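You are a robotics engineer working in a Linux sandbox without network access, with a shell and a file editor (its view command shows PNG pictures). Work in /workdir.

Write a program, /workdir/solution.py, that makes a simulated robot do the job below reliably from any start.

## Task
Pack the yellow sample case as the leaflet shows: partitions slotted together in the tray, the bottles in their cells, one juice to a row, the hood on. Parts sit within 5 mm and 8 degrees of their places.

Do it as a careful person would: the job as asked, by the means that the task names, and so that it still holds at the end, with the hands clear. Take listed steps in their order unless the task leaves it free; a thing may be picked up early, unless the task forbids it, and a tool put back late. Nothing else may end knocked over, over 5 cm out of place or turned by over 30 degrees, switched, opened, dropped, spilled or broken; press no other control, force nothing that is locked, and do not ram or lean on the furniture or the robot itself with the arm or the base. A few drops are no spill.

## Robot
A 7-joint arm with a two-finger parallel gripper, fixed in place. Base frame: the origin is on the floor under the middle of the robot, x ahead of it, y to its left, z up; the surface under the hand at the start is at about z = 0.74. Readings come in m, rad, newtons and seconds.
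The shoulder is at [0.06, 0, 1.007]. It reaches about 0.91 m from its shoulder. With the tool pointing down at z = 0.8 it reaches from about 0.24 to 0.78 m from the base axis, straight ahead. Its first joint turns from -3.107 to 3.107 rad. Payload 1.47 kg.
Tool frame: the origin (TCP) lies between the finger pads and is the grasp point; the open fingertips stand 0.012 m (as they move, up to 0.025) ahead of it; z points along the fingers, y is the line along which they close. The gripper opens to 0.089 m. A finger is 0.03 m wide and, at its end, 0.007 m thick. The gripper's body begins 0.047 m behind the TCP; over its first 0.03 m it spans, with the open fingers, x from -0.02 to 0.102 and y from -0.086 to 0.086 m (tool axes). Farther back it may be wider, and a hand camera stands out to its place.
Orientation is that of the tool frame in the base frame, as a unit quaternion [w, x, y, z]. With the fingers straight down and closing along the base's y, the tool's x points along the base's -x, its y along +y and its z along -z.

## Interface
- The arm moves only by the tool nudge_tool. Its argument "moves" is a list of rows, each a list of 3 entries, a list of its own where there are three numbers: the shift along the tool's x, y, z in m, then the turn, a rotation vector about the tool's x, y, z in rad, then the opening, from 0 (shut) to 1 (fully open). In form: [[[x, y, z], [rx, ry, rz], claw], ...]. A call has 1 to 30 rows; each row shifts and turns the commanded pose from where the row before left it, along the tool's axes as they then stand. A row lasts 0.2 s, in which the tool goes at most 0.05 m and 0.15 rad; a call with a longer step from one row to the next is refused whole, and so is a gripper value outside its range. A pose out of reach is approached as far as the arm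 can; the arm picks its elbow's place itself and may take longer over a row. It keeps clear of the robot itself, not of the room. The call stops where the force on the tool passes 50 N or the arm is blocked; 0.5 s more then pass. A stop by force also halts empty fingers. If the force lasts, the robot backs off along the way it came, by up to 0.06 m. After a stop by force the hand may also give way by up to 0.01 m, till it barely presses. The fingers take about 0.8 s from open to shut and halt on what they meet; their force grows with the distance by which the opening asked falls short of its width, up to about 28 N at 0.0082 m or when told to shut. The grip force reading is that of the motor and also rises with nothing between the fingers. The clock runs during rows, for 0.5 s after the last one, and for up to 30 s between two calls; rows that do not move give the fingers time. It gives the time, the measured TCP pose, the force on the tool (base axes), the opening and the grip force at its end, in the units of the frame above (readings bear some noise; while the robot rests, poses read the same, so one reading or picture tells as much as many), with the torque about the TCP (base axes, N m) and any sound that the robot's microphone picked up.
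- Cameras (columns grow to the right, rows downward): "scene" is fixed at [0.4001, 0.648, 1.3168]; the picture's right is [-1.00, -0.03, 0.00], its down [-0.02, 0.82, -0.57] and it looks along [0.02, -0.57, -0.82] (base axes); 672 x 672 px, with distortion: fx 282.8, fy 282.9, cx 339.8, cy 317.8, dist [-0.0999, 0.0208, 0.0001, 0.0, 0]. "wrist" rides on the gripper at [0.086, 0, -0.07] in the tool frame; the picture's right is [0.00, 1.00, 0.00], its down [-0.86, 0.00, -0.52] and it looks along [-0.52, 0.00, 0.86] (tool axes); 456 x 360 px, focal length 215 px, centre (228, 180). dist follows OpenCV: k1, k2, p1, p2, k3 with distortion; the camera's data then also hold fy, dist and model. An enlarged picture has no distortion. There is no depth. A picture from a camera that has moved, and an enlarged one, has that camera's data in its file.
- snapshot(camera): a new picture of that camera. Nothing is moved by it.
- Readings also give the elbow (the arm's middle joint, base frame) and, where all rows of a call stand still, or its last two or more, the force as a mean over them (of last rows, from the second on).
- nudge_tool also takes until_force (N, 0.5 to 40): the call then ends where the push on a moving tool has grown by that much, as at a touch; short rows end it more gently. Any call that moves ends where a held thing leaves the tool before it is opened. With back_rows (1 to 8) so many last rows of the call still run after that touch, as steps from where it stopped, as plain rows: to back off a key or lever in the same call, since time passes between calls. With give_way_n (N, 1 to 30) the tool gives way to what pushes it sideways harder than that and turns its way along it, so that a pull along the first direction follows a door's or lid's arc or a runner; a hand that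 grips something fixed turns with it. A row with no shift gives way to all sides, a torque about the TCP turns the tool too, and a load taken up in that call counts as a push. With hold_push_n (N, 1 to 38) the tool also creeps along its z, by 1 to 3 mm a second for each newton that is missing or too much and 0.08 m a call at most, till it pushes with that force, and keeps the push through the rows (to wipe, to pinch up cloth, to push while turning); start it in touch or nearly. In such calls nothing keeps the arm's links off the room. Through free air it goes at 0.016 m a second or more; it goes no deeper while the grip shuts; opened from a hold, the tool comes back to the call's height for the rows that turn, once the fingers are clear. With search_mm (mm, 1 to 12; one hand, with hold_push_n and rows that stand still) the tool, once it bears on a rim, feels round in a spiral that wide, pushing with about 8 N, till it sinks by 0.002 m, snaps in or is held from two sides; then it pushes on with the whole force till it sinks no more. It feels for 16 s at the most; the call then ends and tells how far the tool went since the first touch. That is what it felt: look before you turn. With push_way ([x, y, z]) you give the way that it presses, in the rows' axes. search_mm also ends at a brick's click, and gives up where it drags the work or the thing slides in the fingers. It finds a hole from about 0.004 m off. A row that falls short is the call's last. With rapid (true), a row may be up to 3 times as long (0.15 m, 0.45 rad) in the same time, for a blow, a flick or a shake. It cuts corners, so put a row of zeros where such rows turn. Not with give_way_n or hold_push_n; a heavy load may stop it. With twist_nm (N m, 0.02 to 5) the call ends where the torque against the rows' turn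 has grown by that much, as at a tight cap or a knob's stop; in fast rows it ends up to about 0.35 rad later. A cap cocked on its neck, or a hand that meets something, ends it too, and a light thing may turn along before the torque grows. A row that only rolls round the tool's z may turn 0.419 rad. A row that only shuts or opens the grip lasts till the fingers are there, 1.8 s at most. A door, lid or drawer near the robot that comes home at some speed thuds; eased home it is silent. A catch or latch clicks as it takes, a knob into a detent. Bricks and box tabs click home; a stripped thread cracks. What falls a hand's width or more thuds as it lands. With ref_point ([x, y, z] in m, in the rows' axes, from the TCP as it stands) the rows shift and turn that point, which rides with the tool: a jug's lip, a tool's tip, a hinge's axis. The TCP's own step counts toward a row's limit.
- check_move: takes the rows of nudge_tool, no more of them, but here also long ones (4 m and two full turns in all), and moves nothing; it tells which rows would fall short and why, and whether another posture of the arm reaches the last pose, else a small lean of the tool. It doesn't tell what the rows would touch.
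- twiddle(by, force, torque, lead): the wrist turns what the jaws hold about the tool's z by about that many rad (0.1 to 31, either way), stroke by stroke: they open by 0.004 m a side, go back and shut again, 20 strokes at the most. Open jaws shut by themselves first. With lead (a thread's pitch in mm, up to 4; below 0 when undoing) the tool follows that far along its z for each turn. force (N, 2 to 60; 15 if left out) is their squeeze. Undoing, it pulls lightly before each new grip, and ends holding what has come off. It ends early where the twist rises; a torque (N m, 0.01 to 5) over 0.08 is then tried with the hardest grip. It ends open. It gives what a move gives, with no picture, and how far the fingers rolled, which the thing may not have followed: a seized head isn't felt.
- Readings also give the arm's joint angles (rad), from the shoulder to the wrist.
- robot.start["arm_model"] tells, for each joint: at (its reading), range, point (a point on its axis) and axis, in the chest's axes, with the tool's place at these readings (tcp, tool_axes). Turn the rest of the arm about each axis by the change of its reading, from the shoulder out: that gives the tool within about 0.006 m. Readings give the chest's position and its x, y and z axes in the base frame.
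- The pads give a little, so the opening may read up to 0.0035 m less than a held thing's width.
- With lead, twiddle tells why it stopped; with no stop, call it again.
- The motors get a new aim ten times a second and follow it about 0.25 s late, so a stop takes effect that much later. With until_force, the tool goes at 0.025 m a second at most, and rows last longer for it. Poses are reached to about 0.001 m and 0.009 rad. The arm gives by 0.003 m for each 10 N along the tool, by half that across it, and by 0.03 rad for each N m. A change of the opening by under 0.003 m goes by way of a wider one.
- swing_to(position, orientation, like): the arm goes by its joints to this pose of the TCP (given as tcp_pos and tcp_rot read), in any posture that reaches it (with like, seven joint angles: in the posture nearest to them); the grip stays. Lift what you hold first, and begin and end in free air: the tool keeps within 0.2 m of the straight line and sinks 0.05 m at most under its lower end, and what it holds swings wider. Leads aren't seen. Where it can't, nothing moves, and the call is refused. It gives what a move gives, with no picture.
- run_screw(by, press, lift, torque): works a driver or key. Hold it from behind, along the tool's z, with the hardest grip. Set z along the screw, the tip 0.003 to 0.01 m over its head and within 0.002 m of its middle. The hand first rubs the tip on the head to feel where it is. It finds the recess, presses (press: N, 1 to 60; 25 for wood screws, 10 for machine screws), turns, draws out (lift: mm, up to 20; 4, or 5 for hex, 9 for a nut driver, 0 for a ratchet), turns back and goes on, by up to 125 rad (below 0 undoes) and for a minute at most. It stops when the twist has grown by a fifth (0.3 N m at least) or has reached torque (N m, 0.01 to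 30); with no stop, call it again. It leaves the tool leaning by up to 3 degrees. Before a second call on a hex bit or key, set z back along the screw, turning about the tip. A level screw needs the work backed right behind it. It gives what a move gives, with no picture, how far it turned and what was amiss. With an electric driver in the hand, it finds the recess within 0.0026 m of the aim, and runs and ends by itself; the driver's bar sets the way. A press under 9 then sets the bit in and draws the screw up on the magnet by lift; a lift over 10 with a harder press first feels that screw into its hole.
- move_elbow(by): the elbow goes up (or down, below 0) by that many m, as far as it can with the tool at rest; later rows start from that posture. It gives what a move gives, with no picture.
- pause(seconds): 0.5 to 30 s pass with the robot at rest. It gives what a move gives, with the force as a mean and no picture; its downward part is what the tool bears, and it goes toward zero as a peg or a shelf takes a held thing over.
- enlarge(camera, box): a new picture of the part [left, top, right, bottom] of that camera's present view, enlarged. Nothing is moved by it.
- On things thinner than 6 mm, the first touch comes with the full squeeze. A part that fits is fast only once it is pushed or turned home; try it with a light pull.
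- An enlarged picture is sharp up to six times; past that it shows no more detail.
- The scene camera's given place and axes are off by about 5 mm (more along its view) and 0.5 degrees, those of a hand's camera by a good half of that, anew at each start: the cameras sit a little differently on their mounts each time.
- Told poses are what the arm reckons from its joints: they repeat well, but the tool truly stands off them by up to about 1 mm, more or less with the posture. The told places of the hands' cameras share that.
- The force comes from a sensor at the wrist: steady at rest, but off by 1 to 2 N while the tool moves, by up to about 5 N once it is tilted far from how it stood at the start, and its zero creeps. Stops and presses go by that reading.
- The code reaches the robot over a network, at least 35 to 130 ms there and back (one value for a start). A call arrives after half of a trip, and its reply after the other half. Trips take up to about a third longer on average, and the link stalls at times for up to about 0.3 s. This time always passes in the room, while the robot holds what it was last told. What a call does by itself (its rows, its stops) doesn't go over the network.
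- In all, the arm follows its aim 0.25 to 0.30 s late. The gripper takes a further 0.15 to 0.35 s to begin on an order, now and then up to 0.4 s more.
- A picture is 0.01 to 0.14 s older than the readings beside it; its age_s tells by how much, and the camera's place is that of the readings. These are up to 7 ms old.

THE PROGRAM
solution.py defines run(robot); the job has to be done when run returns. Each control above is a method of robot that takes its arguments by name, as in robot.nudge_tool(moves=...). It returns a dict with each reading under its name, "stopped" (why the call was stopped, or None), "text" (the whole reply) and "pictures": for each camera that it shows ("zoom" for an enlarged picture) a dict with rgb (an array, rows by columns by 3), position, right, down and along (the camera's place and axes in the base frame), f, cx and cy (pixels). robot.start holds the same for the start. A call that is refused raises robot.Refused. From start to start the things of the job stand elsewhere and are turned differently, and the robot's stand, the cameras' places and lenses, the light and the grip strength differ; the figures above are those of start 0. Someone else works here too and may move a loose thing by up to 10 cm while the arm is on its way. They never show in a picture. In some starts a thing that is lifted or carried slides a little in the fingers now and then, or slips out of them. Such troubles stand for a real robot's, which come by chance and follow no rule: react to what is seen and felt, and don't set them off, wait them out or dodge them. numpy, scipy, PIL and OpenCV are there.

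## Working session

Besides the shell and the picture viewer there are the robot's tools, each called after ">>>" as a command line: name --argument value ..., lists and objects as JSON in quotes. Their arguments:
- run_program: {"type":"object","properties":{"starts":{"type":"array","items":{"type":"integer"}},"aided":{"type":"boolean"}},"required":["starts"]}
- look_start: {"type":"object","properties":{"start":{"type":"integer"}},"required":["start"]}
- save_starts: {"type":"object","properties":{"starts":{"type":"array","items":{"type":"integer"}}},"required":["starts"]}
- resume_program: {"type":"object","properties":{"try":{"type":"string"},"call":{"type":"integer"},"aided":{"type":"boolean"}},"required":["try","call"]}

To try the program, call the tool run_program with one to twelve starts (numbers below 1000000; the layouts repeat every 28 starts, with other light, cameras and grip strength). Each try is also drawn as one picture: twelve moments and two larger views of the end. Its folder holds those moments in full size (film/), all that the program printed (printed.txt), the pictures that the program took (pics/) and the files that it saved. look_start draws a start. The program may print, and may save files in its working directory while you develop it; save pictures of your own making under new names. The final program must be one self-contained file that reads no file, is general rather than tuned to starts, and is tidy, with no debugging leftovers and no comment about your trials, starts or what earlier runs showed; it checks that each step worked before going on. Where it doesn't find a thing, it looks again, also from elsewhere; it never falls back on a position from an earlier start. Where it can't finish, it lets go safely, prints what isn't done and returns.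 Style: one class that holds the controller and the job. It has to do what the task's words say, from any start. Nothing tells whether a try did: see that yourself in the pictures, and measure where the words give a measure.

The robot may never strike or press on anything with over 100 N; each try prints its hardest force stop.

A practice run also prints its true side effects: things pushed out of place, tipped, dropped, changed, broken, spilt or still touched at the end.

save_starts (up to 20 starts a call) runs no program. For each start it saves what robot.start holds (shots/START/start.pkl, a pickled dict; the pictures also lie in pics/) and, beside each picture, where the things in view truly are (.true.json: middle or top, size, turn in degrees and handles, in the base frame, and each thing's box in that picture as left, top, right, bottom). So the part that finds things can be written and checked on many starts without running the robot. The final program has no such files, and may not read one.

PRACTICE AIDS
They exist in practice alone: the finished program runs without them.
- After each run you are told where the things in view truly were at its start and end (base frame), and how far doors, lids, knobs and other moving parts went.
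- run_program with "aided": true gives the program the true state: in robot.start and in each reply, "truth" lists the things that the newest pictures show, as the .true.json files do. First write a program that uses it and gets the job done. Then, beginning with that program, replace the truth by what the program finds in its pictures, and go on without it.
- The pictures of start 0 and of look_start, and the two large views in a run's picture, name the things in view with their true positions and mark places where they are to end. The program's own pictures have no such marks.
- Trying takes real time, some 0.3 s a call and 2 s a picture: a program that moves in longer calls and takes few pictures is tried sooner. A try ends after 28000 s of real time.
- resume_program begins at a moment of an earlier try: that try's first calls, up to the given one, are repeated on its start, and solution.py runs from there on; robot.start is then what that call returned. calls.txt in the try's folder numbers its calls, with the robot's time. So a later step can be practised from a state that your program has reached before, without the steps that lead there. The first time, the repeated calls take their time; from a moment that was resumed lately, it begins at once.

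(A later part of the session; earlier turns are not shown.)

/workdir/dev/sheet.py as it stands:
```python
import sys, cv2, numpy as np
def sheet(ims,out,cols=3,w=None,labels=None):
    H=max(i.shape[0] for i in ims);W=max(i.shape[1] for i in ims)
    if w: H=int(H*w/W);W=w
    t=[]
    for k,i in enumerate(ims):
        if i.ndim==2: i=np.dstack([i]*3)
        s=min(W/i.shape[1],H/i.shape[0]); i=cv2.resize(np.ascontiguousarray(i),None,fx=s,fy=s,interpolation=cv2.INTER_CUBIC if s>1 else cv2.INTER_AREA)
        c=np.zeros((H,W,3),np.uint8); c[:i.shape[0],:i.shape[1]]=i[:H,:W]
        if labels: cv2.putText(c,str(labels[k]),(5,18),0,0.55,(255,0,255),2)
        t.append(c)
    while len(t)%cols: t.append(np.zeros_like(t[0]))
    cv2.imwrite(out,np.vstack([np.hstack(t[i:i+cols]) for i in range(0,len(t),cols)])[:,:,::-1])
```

>>> run_program --starts '[3]' --aided true

```text
start 3: the program ran to its end; ended at 103 s after 79 calls; force stops 0; side effects: jc long is still touched; picture: runs/012_start3/film.png
truly, at the start (base frame, m): shelf tray middle [0.458, 0.208, 0.765], turned -179.0 degrees; long partition middle [0.47, 0.419, 0.786], turned -81.0 degrees; short partition middle [0.375, 0.404, 0.786], turned -81.0 degrees; short partition middle [0.423, 0.412, 0.786], turned -81.0 degrees; orange juice bottle middle [0.599, 0.371, 0.796], turned 64.0 degrees; orange juice bottle middle [0.614, 0.173, 0.796], turned -7.0 degrees; orange juice bottle middle [0.492, 0.302, 0.796], turned 94.0 degrees; apple juice bottle middle [0.58, 0.078, 0.796], turned -84.0 degrees; apple juice bottle middle [0.336, 0.093, 0.796], turned -54.0 degrees; apple juice bottle middle [0.486, 0.058, 0.796], turned -79.0 degrees; case hood middle [0.431, -0.138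, 0.805], turned 42.0 degrees; leaflet middle [0.8, 0.13, 0.873], turned -105.0 degrees
truly, at the end (base frame, m): shelf tray middle [0.458, 0.208, 0.765], turned -179.0 degrees; long partition middle [0.458, 0.209, 0.841], turned -179.0 degrees; short partition middle [0.353, 0.403, 0.786], turned -81.0 degrees; short partition middle [0.406, 0.41, 0.786], turned -81.0 degrees; orange juice bottle middle [0.599, 0.371, 0.796], turned 64.0 degrees; orange juice bottle middle [0.614, 0.173, 0.796], turned -7.0 degrees; orange juice bottle middle [0.492, 0.302, 0.796], turned 94.0 degrees; apple juice bottle middle [0.58, 0.078, 0.796], turned -84.0 degrees; apple juice bottle middle [0.336, 0.093, 0.796], turned -54.0 degrees; apple juice bottle middle [0.486, 0.058, 0.796], turned -79.0 degrees; case hood middle [0.431, -0.138, 0.805], turned 42.0 degrees; partition holder middle [0.403, 0.41, 0.752], turned -81.0 degrees; leaflet middle [0.8, 0.13, 0.873], turned -105.0 degrees
3, 0.01, -0.01] w 0.0028 24.3 t 91.8 q [0.915, 0.042, -0.433, 2.253, 0.023, 0.848, 0.447] 0.46
cam-tcp [85.6  2.  70.6] [ -1.    0.5 118.1] [-427.  -427.6 1526.8]
at [457.5 207.8 883.2] err [-1.4 -0.6  0.2] F [-0.1, 0.2, 0.2] [-0.04, -0.01, -0.01] w 0.0028 25.0 t 92.6 q [0.913, 0.042, -0.435, 2.253, 0.023, 0.848, 0.443] 0.46
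at [457.4 207.9 883.1] err [-1.5 -0.5  0.1] F [0.1, 0.2, 0.2] [-0.04, 0.03, -0.01] w 0.0028 25.8 t 93.6 q [0.915, 0.042, -0.435, 2.253, 0.023, 0.848, 0.445] 0.46
cam-tcp [85.9  1.9 70.4] [ -0.6  -0.1 118.1] [-426.8 -427.9 1526.8]
at [457.4 208.  883.1] err [-1.5 -0.8  0.1] F [0.1, 0.4, 0.2] [-0.07, 0.04, -0.02] w 0.0028 24.8 t 94.5 q [0.915, 0.042, -0.435, 2.253, 0.023, 0.848, 0.445] 0.46
at [457.4 207.9 883.1] err [-1.5 -0.9  0.1] F [0.0, 0.2, 0.1] [-0.05, 0.01, -0.01] w 0.0028 24.8 t 95.5 q [0.915, 0.042, -0.435, 2.253, 0.023, 0.848, 0.445] 0.46
cam-tcp [85.9  1.9 70.4] [ -0.6  -0.1 118.1] [-426.8 -427.9 1526.8]
at [458.3 208.4 883.1] err [-0.9 -0.4  0.1] F [0.0, 0.3, 0.0] [-0.05, 0.01, 0.0] w 0.0028 24.8 t 96.3 q [0.913, 0.045, -0.435, 2.25, 0.024, 0.85, 0.443] 0.46
at [458.2 208.4 883.1] err [-1.  -0.4  0.1] F [0.2, 0.1, 0.2] [-0.02, 0.04, 0.0] w 0.0028 25.2 t 97.3 q [0.913, 0.045, -0.435, 2.25, 0.024, 0.848, 0.443] 0.46
cam-tcp [85.6  1.7 70.4] [  0.2   0.4 118.1] [-426.7 -427.7 1527.1]
at [458.2 208.4 883.1] err [-1.6 -0.8  0.1] F [0.0, 0.3, 0.1] [-0.04, 0.01, -0.01] w 0.0028 24.4 t 98.2 q [0.913, 0.045, -0.435, 2.25, 0.024, 0.848, 0.443] 0.46
at [458.2 208.4 883.1] err [-1.6 -0.8  0.1] F [0.2, 0.2, 0.1] [-0.02, 0.04, -0.01] w 0.0028 24.9 t 99.2 q [0.913, 0.045, -0.435, 2.25, 0.024, 0.848, 0.443] 0.46
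cam-tcp [85.6  1.7 70.4] [  0.2   0.4 118.1] [-426.8 -427.6 1527.1]
at [458.2 208.4 883.1] err [-1.6 -0.8  0.1] F [0.0, 0.1, 0.0] [-0.01, 0.0, 0.0] w 0.0028 25.4 t 100.0 q [0.913, 0.045, -0.435, 2.25, 0.024, 0.848, 0.443] 0.46
at [458.2 208.4 883.1] err [-1.6 -0.8  0.1] F [0.0, 0.1, 0.3] [-0.01, 0.0, 0.0] w 0.0028 25.4 t 101.0 q [0.913, 0.045, -0.435, 2.25, 0.024, 0.848, 0.443] 0.46
cam-tcp [85.6  1.7 70.4] [  0.2   0.4 118.1] [-426.8 -427.6 1527. ]
at [459.  209.1 883.2] err [-1.1 -0.5  0.2] F [0.0, 0.2, 0.1] [-0.02, 0.01, 0.0] w 0.0028 24.6 t 101.9 q [0.913, 0.049, -0.435, 2.246, 0.026, 0.85, 0.442] 0.47
at [458.9 209.1 883.2] err [-1.2 -0.5  0.2] F [0.2, 0.3, 0.2] [-0.05, 0.03, -0.01] w 0.0028 24.8 t 102.9 q [0.913, 0.049, -0.435, 2.246, 0.026, 0.85, 0.443] 0.47
cam-tcp [85.7  1.7 70.2] [  0.9   1.1 118.2] [-427.  -428.1 1526.9]
```

```bash
cd /workdir; head -62 runs/012_start3/printed.txt | sed 's/ q \[.*//; s/.name.: //g; s/, .size[^}]*}//g; s/| joint angles.*| \(out\|sound\)/ \1/' | cut -c1-175 | grep -v '^at.*t [0-9]*\.[0-9]*x' | awk 'NR<22 || !/^at/'; python3 - <<'E'
import sys; sys.path.insert(0,'dev')
from sheet import *; import pickle, numpy as np
P=pickle.load(open('runs/012_start3/pics.pkl','rb'))
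print([(i,p['tag']) for i,p in enumerate(P)])
sheet([P[i]['rgb'] for i in (3,7,8,11)],'pics/a.png',4,w=400)
sheet([P[i]['rgb'] for i in (1,2,5,9,12,13)],'pics/b.png',3)
E
```

```text
at [ 458.1   64.4 1039.7] err [ 0.1 -0.1  0.1] F [0.1, 0.2, 0.1] [-0.04, 0.02, 0.0] w 0.0183 0.0 t 6.4
at [376.4 405.  990.4] err [1.4 1.  0.4] F [0.2, 0.3, 0.2] [-0.03, 0.03, 0.0] w 0.0183 0.0 t 9.4
at [377.  404.6 870.9] err [2.  0.6 0.9] F [0.1, 0.1, 0.3] [-0.01, 0.03, 0.0] w 0.0183 0.1 t 10.6
at [377.  404.9 830.2] err [2.  0.9 1.2] F [0.0, 0.1, -0.1] [-0.01, 0.0, 0.0] w 0.0183 0.0 t 12.2
at [377.  404.9 830.1] err [2.  0.9 1.1] F [0.1, 0.1, 0.1] [-0.01, 0.01, 0.0] w 0.0028 25.2 t 13.6
 short partition rel [ 0.2 -1.  44.1] yaw 0 tilt 0 F [0.1, 0.1, 0.1] [-0.01, 0.01, 0.0] w 0.0028 25.2 t 13.6
at [371.9 405.1 829.8] err [1.9 1.1 0.8] F [0.8, 0.2, 0.3] [-0.02, -0.05, 0.01] w 0.0028 24.9 t 14.8
{'long partition', 'centre': [0.468, 0.419, 0.786] {'partition holder', 'centre': [0.42, 0.412, 0.752]
at [367.2 405.1 829.8] err [2.2 1.1 0.8] F [0.3, 0.2, 0.0] [-0.01, -0.02, 0.0] w 0.0028 24.5 t 16.0
{'long partition', 'centre': [0.461, 0.419, 0.786] {'partition holder', 'centre': [0.415, 0.412, 0.752]
at [362.4 405.2 829.9] err [2.4 1.2 0.9] F [0.9, 0.4, 0.3] [-0.05, -0.01, 0.01] w 0.0028 25.0 t 17.2
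{'long partition', 'centre': [0.455, 0.418, 0.786] {'partition holder', 'centre': [0.41, 0.411, 0.752]
at [361.8 405.3 859.9] err [1.8 1.3 0.9] F [-0.1, 0.1, -0.3] [-0.02, -0.01, 0.0] w 0.0028 25.2 t 18.6
 short partition rel [-0.4  0.1 43.9] yaw 0 tilt 0 F [-0.1, 0.1, -0.3] [-0.02, -0.01, 0.0] w 0.0028 25.2 t 18.6
at [362.1 404.7 989.1] err [2.1 0.7 0.1] F [0.1, 0.4, -0.5] [-0.05, 0.01, 0.0] w 0.0028 25.3 t 20.0
at [ 500.6    1.1 1030. ] err [0.6 1.1 0. ] F [0.6, 1.2, 0.0] [-0.16, 0.04, 0.12] w 0.0028 25.2 t 24.5
 short partition rel [ 0.3  0.2 44.3] yaw 1 tilt 40 F [0.6, 1.2, 0.0] [-0.16, 0.04, 0.12] w 0.0028 25.2 t 24.5
at [ 500.3    0.4 1030.3] err [0.3 0.4 0.3] F [-0.1, 0.4, -0.2] [-0.06, 0.01, 0.0] w 0.0028 24.7 t 26.5
at [361.5 405.  990.5] err [1.5 1.  1.5] F [0.4, 0.5, -0.2] [-0.07, 0.05, 0.02] w 0.0028 24.8 t 29.8
at [362.  405.  860.9] err [2.  1.  1.9] F [0.1, 0.4, 0.2] [-0.07, 0.01, 0.0] w 0.0028 25.6 t 31.2
at [362.2 405.4 830.5] err [2.2 1.4 1.5] F [0.3, 0.2, -0.1] [-0.03, 0.04, 0.0] w 0.0028 24.8 t 34.0
 short partition rel [-0.3 -0.5 43.5] yaw 0 tilt 0 F [0.3, 0.2, -0.1] [-0.03, 0.04, 0.0] w 0.0028 24.8 t 34.0
 case hood rel [-2.  -0.3 67.3] yaw -0 tilt 0 F [0.0, 0.0, 0.2] [0.0, -0.02, -0.02] w 0.0059 27.0 t 46.1
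 case hood rel [-1.5 -0.3 67. ] yaw 0 tilt 0 F [-0.1, 0.1, -0.8] [-0.01, 0.0, 0.0] w 0.0059 27.4 t 47.5
 case hood rel [-2.8  0.2 68.1] yaw -0 tilt 40 F [-0.2, 1.6, -0.3] [-0.2, -0.03, 0.09] w 0.0059 27.0 t 50.3
 case hood rel [-2.6  0.7 67.9] yaw 0 tilt 86 F [-0.3, 1.9, 0.4] [-0.16, -0.07, 0.14] w 0.0059 26.8 t 52.3
 case hood rel [-2.5  0.6 67.3] yaw -0 tilt 115 F [0.2, 1.7, 0.5] [-0.04, -0.06, 0.17] w 0.0059 27.1 t 54.0
STOP stopped in row 8: the force on the tool changed by as much as was asked; the commanded pose now lies on the row's line, as far along as the tool got time: 63.4 | tcp_pos:
 long partition rel [-0.6 -0.8 42.8] yaw -0 tilt 0 F [0.0, 0.0, 0.2] [-0.01, 0.02, 0.0] w 0.0028 24.7 t 75.8
 long partition rel [-0.4 -0.2 42.6] yaw 1 tilt 40 F [0.2, 1.5, 0.0] [-0.19, 0.02, 0.11] w 0.0028 24.7 t 83.1
cam-tcp [85.7  2.1 70.3] [ -1.3  -1.  118.1] [-426.9 -428.  1527. ]
cam-tcp [85.6  2.  70.6] [ -1.    0.5 118.1] [-427.  -427.6 1526.8]
[(0, 'pre'), (1, 'short'), (2, 'short'), (3, 'short partition'), (4, 'hood'), (5, 'hood'), (6, 'case hood'), (7, 'case hood'), (8, 'case hood'), (9, 'long'), (10, 'long'), (11, 'long partition'), (12, 'hover'), (13, 'hover'), (14, 'hover'), (15, 'hover'), (16, 'hover'), (17, 'hover'), (18, 'hover'), (19, 'hover')]
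```

View /workdir/pics/a.png

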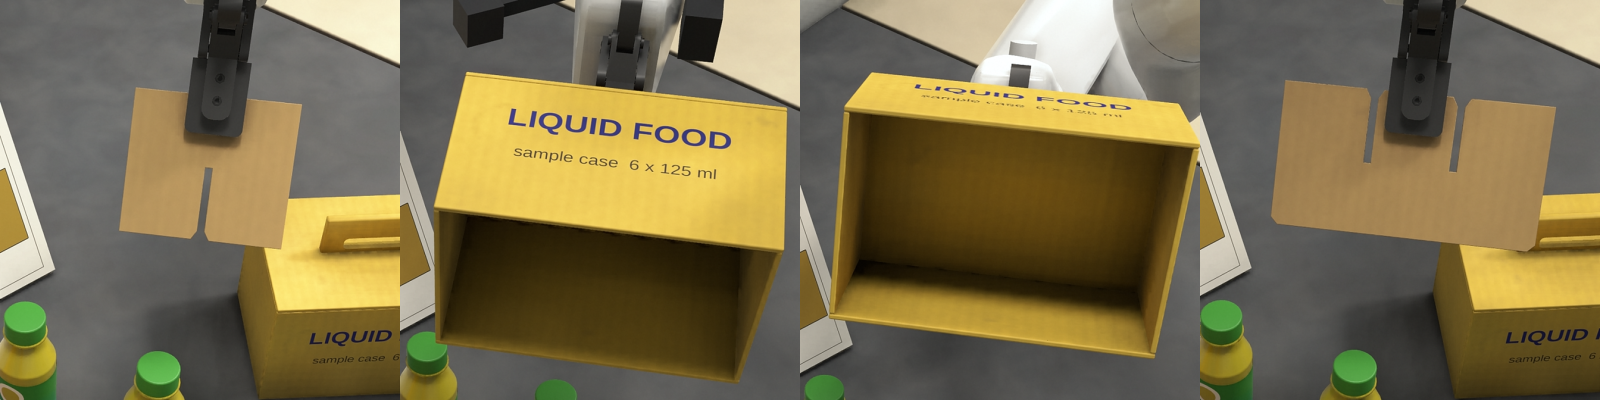

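View /workdir/pics/b.png

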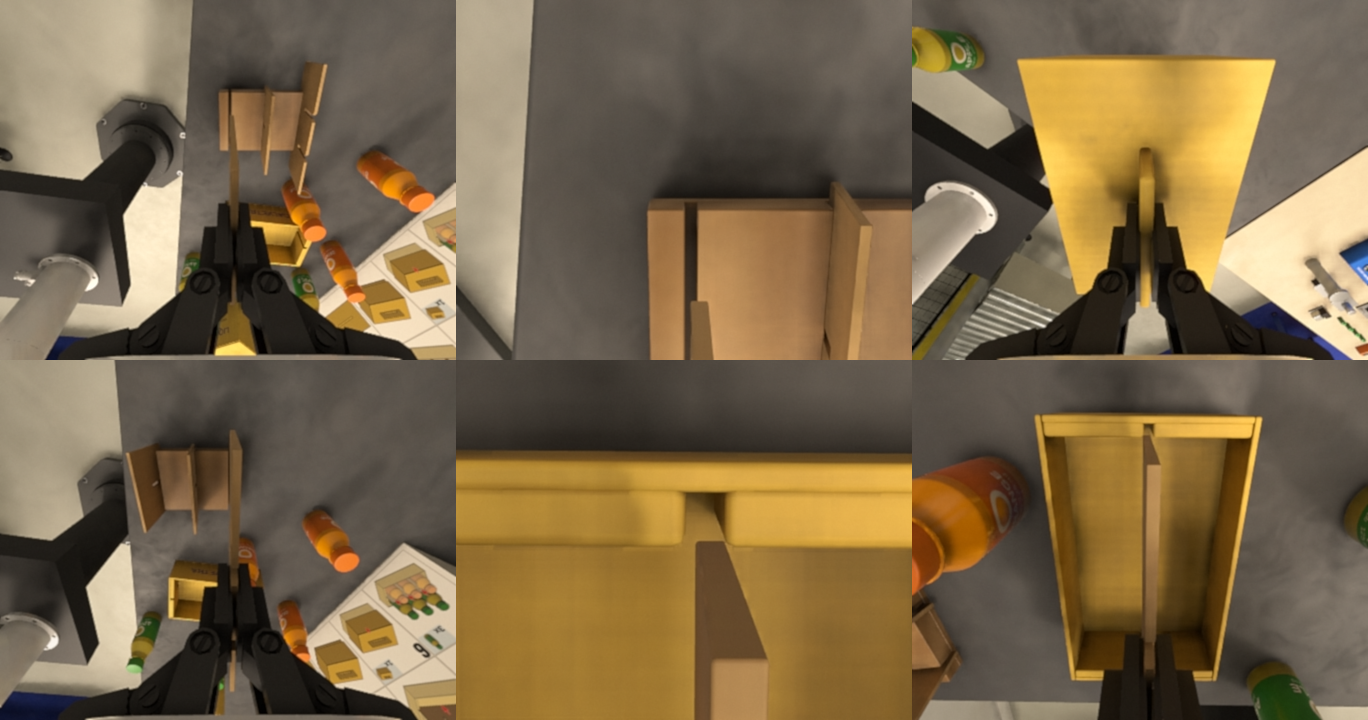

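```bash
cd /workdir; ls; ls dev; cat dev/mot.py
```

```text
dev
ov.py
pics
runs
shots
solution.py
start0
tab.py
base.py
cal8.npy
e1.py
e2.py
e3.py
e4.py
e5.py
e6.py
geo0.py
m1.py
m2.py
m3.py
mot.py
reach.py
sheet.py
import numpy as np, cv2, pickle
from types import SimpleNamespace as Rec
from scipy.spatial.transform import Rotation as Rot
np.set_printoptions(suppress=True,precision=1,linewidth=200)
SH=np.array([0.06,0,1.007]); UP=np.array([0,0,1.])
def unit(v): return v/np.linalg.norm(v)
def pose(p=(0,0,0),rv=(0,0,0)):
    T=np.eye(4); T[:3,:3]=Rot.from_rotvec(rv).as_matrix(); T[:3,3]=p; return T
def hand(p,yaw,lean=0):
    """camera on the side `yaw`; tip leans toward that side by `lean`."""
    return pose(p,(0,0,yaw))@pose(rv=(np.pi,0,0))@pose(rv=(0,lean,0))
def stretch(T):
    w=T[:3,3]-0.247*T[:3,2]-SH; h=w@T[:3,2]; return np.hypot(np.linalg.norm(w-h*T[:3,2])-0.076,h)
def roll(T):
    u=T[:3,:3].T@(T[:3,3]-SH); return -np.arctan2(u[1],u[0])
def polar(T):
    d=T[:3,3]-SH; az=np.arctan2(d[1],d[0]); z=pose(rv=(0,0,-az))[:3,:3]@T[:3,2]
    return np.array([np.hypot(d[0],d[1]),az,T[2,3],z[0],z[1],roll(T)])
def unpolar(s):
    r,az,h,a,b,ro=s; p=np.array([SH[0]+r*np.cos(az),r*np.sin(az),h]); z=pose(rv=(0,0,az))[:3,:3]@np.array([a,b,-np.sqrt(1-a*a-b*b)])
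    u=p-SH; u=unit(u-(u@z)*z); x=np.cos(ro)*u+np.sin(ro)*np.cross(z,u)
    T=np.eye(4); T[:3]=np.stack([x,np.cross(z,x),z,p],1); return T
def within(T,depth):
    c=T[:3,3]-depth*UP; ax=unit(np.cross(c-SH,UP))
    while stretch(T)>0.640: T=pose(c,ax*0.004)@pose(-c)@T
    return T
def proj(p,X):
    d=np.asarray(X,float)-p['position']
    x,y,z=d@p['right'],d@p['down'],d@p['along']; x=x/z;y=y/z
    if 'dist' in p:
        k=p['dist'];r2=x*x+y*y;g=1+k[0]*r2+k[1]*r2*r2; x=x*g;y=y*g
    return np.stack([p['cx']+p['f']*x,p['cy']+p.get('fy',p['f'])*y],-1)
class Arm:
    def __init__(s,robot):
        s.r=robot; s.take(robot.start); s.claw=1.0; s.pics=[]; s.aim=s.T.copy(); s.verbose=False
    def take(s,r):
        s.last=r; q=r['tcp_rot']; s.T=pose(r['tcp_pos'],Rot.from_quat(q[1:]+q[:1]).as_rotvec())
    def follow(s,path,**kw):
        rows=[]
        for T in path:
            D=np.linalg.inv(s.aim)@T; rows.append([D[:3,3].tolist(),Rot.from_matrix(D[:3,:3]).as_rotvec().tolist(),s.claw]); s.aim=T
        for i in range(0,len(rows),30):
            r=s.r.nudge_tool(moves=rows[i:i+30],**kw); s.take(r)
            if r['stopped'] or 'out of reach' in r['text']:
                print('STOP',r['stopped'],r['text'].replace('\n',' | ')); s.aim=s.T.copy(); break
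        if s.verbose: print('at',s.T[:3,3]*1e3,'err',(s.T-s.aim)[:3,3]*1e3,'F',r['ft_force'],r['ft_torque'],'w',r['grip_width'],r['grip_force'],'t',r['time'],'q',r['joint angles'],'%.2f'%roll(s.aim))
        if 'sound' in r['text']: print(r['text'].replace('\n',' | '))
        return r
    def line(s,T,step=0.04,depth=None,**kw):
        A=s.aim; d=T[:3,3]-A[:3,3]; w=Rot.from_matrix(T[:3,:3]@A[:3,:3].T).as_rotvec()
        n=int(max(1,np.ceil(np.linalg.norm(d)/step),np.ceil(np.linalg.norm(w)/0.12))); path=[]
        for t in np.arange(1,n+1)/n:
            P=pose(rv=w*t)@A; P[:3,3]=A[:3,3]+d*t; path.append(P if depth is None else within(P,depth))
        return s.follow(path,**kw)
    def shift(s,d,**kw): return s.line(pose(d)@s.aim,**kw)
    def travel(s,T,depth=0.02):
        a,b=polar(s.aim),polar(T); n=int(max(1,np.linalg.norm((b-a)[:3]*[1,max(a[0],b[0]),1])/0.035,(abs((b-a)[5]-(b-a)[1])+np.linalg.norm((b-a)[3:5]))/0.11)+1)
        return s.follow([within(unpolar(a+(b-a)*t),depth) for t in np.arange(1,n+1)/n])
    def grip(s,w):
        s.claw=w/0.089; return s.follow([s.aim])
    def snap(s,cam='wrist',box=None,tag=''):
        r=s.r.snapshot(camera=cam) if box is None else s.r.enlarge(camera=cam,box=[float(b) for b in box])
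        p=list(r['pictures'].values())[0]; p['T']=s.T.copy(); p['tag']=tag; p['truth']=r.get('truth'); p['cam']=cam; p['w']=s.last['grip_width']
        s.pics.append(p); return p
    def save(s): pickle.dump(s.pics,open('pics.pkl','wb'))
def azi(p): return np.arctan2(p[1],p[0]-SH[0])
def flip(p,yaw): return yaw if np.cos(yaw-azi(p))>0 else yaw+np.pi
def find(a,name,near):
    c=[t for t in a.last['truth'] if t['name']==name]
    return min(c,key=lambda t:np.linalg.norm(np.array(t['centre'])-near)) if c else None
def inhand(a,name,tag=''):
    t=find(a,name,a.T[:3,3])
    if t: print(tag,name,'rel',a.T[:3,:3].T@(t['centre']-a.T[:3,3])*1e3,'yaw %.0f'%((t['yaw']-np.degrees(np.arctan2(a.T[1,0],a.T[0,0]))+90)%180-90),'tilt',t['tilt'],'F',a.last['ft_force'],a.last['ft_torque'],'w',a.last['grip_width'],a.last['grip_force'],'t',a.last['time'])
```

```bash
cd /workdir; cat dev/e6.py; cat dev/geo0.py; cat dev/m1.py; cat dev/sheet.py
```

```text
def run(robot):
    a=Arm(robot); TT=robot.start['truth']; T={t['name']:t for t in TT}; sc=robot.start['pictures']['scene']
    a.travel(unpolar(np.r_[polar(a.aim)[:5],np.sign(roll(a.aim))*1.5])); a.take(robot.move_elbow(by=0.1)); a.aim=a.T.copy()
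    a.verbose=True
    def side(tag,c):
        u,v=proj(sc,c); k=max(57,sc['f']*0.11/np.linalg.norm(c-sc['position'])); a.snap('scene',[u-k,v-k,u+k,v+k],tag)
    def present(name,tilts):
        d=unit((a.T[:3,3]-sc['position'])*[1,1,0])
        for tl in tilts:
            p=np.array([0.5,0.0,1.03]); y=flip(p,np.arctan2(p[1]-sc['position'][1],p[0]-sc['position'][0])+np.pi/2)
            v=unit((sc['position']-p)*[1,1,0]); H=hand(p,y); H[:3,:3]=Rot.from_rotvec(np.cross(v,UP)*tl).as_matrix()@H[:3,:3]
            if tl<1: a.travel(H)
            else: a.line(H)
            side(name,a.T[:3,3]+a.T[:3,2]*0.06); inhand(a,name)
        a.line(hand(p,y))
    # holder loose?
    s=min([t for t in TT if t['name']=='short partition'],key=lambda t:t['centre'][0]); c=np.array(s['centre']); y=flip(c,np.radians(s['yaw']))
    a.grip(0.018); a.travel(hand([c[0],c[1],0.99],y)); a.line(hand([c[0],c[1],0.87],y)); a.snap(tag='pre'); a.line(hand([c[0],c[1],0.829],y),step=0.01); a.grip(0); inhand(a,'short partition')
    for i in range(3): a.shift([-0.005,0,0],step=0.002,until_force=8); print(find(a,'long partition',c),find(a,'partition holder',c))
    a.shift([0,0,0.03],step=0.01); inhand(a,'short partition'); a.shift([0,0,0.13]); a.snap(tag='short'); a.snap('wrist',[171,40,285,130],'short')
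    here=a.aim.copy(); present('short partition',[0.7]); a.travel(here); a.shift([0,0,-0.13]); a.shift([0,0,-0.03],step=0.003,until_force=4); inhand(a,'short partition'); a.grip(0.018); a.shift([0,0,0.16])
    # hood
    c=np.array(T['case hood']['centre']); y=flip(c,np.radians(T['case hood']['yaw']))
    a.grip(0.025); a.travel(hand([c[0],c[1],0.99],y)); a.line(hand([c[0],c[1],0.872],y),step=0.02); a.grip(0); a.snap(tag='hood'); inhand(a,'case hood')
    a.shift([0,0,0.14]); inhand(a,'case hood'); a.snap(tag='hood'); here=a.aim.copy()
    present('case hood',[0.7,1.5,2.0]); a.travel(here); a.shift([0,0,-0.13]); a.shift([0,0,-0.015],step=0.002,until_force=4); a.grip(0.025); a.shift([0,0,0.13])
    # long
    s=find(a,'long partition',c) or T['long partition']; c=np.array(s['centre']); y=flip(c,np.radians(s['yaw']))
    a.grip(0.018); a.travel(hand([c[0],c[1],0.99],y)); a.line(hand([c[0],c[1],0.829],y),step=0.02); a.grip(0); inhand(a,'long partition'); a.shift([0,0,0.03],step=0.01); a.shift([0,0,0.13])
    a.snap(tag='long'); a.snap('wrist',[171,40,285,130],'long'); present('long partition',[0.7])
    c=np.array(T['shelf tray']['centre']); y=flip(c,np.radians(T['shelf tray']['yaw'])); a.travel(hand([c[0],c[1],0.99],y)); a.line(hand([c[0],c[1],0.883],y))
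    for i in range(8):
        a.line(pose([0.0003*(i%3),0.0004*(i%2),0])@a.aim); a.follow([a.aim]*2); p=a.snap('wrist',[76,20,380,260] if i%2 else [190,40,266,100],'hover')
        print('cam-tcp',(p['position']-a.T[:3,3])*1e3,(a.T[:3,3]-c)*1e3, Rot.from_matrix(a.T[:3,:3].T@np.stack([p['right'],p['down'],p['along']],1)).as_rotvec()*1e3)
    a.save()
"""offline measuring prototype"""
import numpy as np, cv2
from types import SimpleNamespace as Rec
from scipy.spatial.transform import Rotation as Rot
from scipy.ndimage import gaussian_filter1d
from scipy.optimize import least_squares
def pose(p,rv=(0,0,0)):
    T=np.eye(4); T[:3,:3]=Rot.from_rotvec(rv).as_matrix(); T[:3,3]=p; return T
def act(T,X): return X@T[:3,:3].T+T[:3,3]
def cam(p):
    T=np.eye(4); U,_,V=np.linalg.svd(np.stack([p['right'],p['down'],p['along']],1)); T[:3,:3]=U@V; T[:3,3]=p['position']; return T
def pr(p,Xc): return np.stack([p['cx']+p['f']*Xc[...,0]/Xc[...,2],p['cy']+p['f']*Xc[...,1]/Xc[...,2]],-1)
def rect_edges(x0,x1,y0,y1,z,sign=1,which='xXyY'):
    E={'y':((x0,y0,z),(x1,y0,z),(0,sign,0)),'Y':((x0,y1,z),(x1,y1,z),(0,-sign,0)),'x':((x0,y0,z),(x0,y1,z),(sign,0,0)),'X':((x1,y0,z),(x1,y1,z),(-sign,0,0))}
    return [E[k] for k in which]
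def samples(edges,n=20):
    P=[];T=[];I=[];K=[]
    for k,(a,b,i) in enumerate(edges):
        a,b=np.array(a,float),np.array(b,float); t=np.linspace(.08,.92,n) if np.linalg.norm(b-a)>0.01 else np.linspace(.3,.7,n)
        P.append(a+(b-a)*t[:,None]); T.append(np.tile((b-a)/np.linalg.norm(b-a),(n,1))); I.append(np.tile(i,(n,1))); K+= [k]*n
    return np.vstack(P),np.vstack(T),np.vstack(I).astype(float),np.array(K)
def measure(p,ch,M,S,rng,off=0.0):
    P,T,I,K=S; u=pr(p,act(M,P)); t=pr(p,act(M,P+T*1e-4))-u; t/=np.linalg.norm(t,axis=1)[:,None]
    n=np.stack([-t[:,1],t[:,0]],1); n*=np.sign(np.sum(n*(pr(p,act(M,P+I*1e-4))-u),1))[:,None]
    s=np.arange(-rng-3,rng+3.01,0.5)
    pts=u[:,None,None]+n[:,None,None]*s[None,:,None,None]+t[:,None,None]*np.array([-1.5,0,1.5])[None,None,:,None]+off
    prof=cv2.remap(ch,pts[...,0].reshape(len(u),-1).astype('f4'),pts[...,1].reshape(len(u),-1).astype('f4'),cv2.INTER_LINEAR,borderMode=cv2.BORDER_REPLICATE).reshape(len(u),len(s),3).mean(2)
    g=gaussian_filter1d(prof,1.5,axis=1,order=1)*2
    pk=(g[:,1:-1]>g[:,:-2])&(g[:,1:-1]>=g[:,2:])&(np.abs(s[1:-1])<=rng)
    sc=np.where(pk,g[:,1:-1]*np.exp(-0.5*(s[1:-1]/rng*1.2)**2),0); j=sc.argmax(1)+1; i=np.arange(len(u))
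    a,b,c=g[i,j-1],g[i,j],g[i,j+1]; d=s[j]+0.25*(a-c)/np.minimum(a-2*b+c,-1e-6)
    H,W=ch.shape; ok=(sc.max(1)>3)&(u[:,0]>4)&(u[:,0]<W-5)&(u[:,1]>4)&(u[:,1]<H-5)
    return u+n*d[:,None],n,ok
def draw(p,M,edges,scale=2,img=None):
    im=cv2.resize(p['rgb'],None,fx=scale,fy=scale,interpolation=cv2.INTER_CUBIC) if img is None else img
    for a,b,*_ in edges:
        u=(pr(p,act(M,np.array([a,b],float))))*scale-0.5
        cv2.line(im,tuple((u[0]*16).astype(int).tolist()),tuple((u[1]*16).astype(int).tolist()),(0,255,255),1,cv2.LINE_AA,4)
    return im
import sys; sys.path.insert(0,'dev')
from geo0 import *; from sheet import *; import pickle
np.set_printoptions(suppress=True,precision=2,linewidth=200)
P=pickle.load(open('runs/008_start3/pics.pkl','rb'))
V=[P[i] for i in (1,3,5,7,8,0,2,4,6)]
def model(d):
    L,W,l,w,g,e=d[:6]*1e-3; z=0.05
    E=rect_edges(-L,L,-W,W,z)+rect_edges(-l,l,-w,w,z,-1,'yY')+rect_edges(-l,l,-w,-g,z,-1,'xX')+rect_edges(-l,l,g,w,z,-1,'xX')
    E+=rect_edges(l,e,-g,g,z,-1,'yYX')+rect_edges(-e,-l,-g,g,z,-1,'yYx')
    return E
x=np.r_[0.458,0.208,0.74,np.radians(-179),np.zeros(6),79,50,71,47,2.3,76]
CH=[p['rgb'].astype('f4')@np.array([.6,.4,-.6],'f4') for p in V]
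def Ms(x,i): return np.linalg.inv(cam(V[i])@pose(x[4:7]*1e-3,x[7:10]*1e-3))@pose(x[:3],(0,0,x[3]))
for it,rng in enumerate((12,8,6,3,3,2,2)):
    S=samples(model(x[10:])); Z=[measure(p,CH[i],Ms(x,i),S,rng,-0.5) for i,p in enumerate(V)]
    def res(x,split=False):
        Q=samples(model(x[10:]))[0]; r=[]
        for i,p in enumerate(V):
            m,n,ok=Z[i]; Xc=act(Ms(x,i),Q); e=np.sum((pr(p,Xc)-m)*n,1)*Xc[:,2]/p['f']*1e3
            if it<3: ok=ok&(S[3]<4)
            r.append(np.where(ok,e,0))
        if split: return r
        return np.concatenate(r+[(x[4:10]/5),(x[10:12]-[79,50])*(3 if it<4 else 1),(x[12:]-[71,47,2.3,76])*.1,[(x[2]-0.74)*100]])
    x=least_squares(res,x,loss='soft_l1',f_scale=0.2,x_scale=np.r_[1e-3*np.ones(4),np.ones(12)]).x
    print(np.r_[x[:3]*1e3,np.degrees(x[3]),x[4:]])
for r in res(x,True): print(np.array([np.median(r[S[3]==k]) for k in range(16)]))
np.save('dev/cal8.npy',x)
import sys, cv2, numpy as np
def sheet(ims,out,cols=3,w=None,labels=None):
    H=max(i.shape[0] for i in ims);W=max(i.shape[1] for i in ims)
    if w: H=int(H*w/W);W=w
    t=[]
    for k,i in enumerate(ims):
        if i.ndim==2: i=np.dstack([i]*3)
        s=min(W/i.shape[1],H/i.shape[0]); i=cv2.resize(np.ascontiguousarray(i),None,fx=s,fy=s,interpolation=cv2.INTER_CUBIC if s>1 else cv2.INTER_AREA)
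        c=np.zeros((H,W,3),np.uint8); c[:i.shape[0],:i.shape[1]]=i[:H,:W]
        if labels: cv2.putText(c,str(labels[k]),(5,18),0,0.55,(255,0,255),2)
        t.append(c)
    while len(t)%cols: t.append(np.zeros_like(t[0]))
    cv2.imwrite(out,np.vstack([np.hstack(t[i:i+cols]) for i in range(0,len(t),cols)])[:,:,::-1])
```

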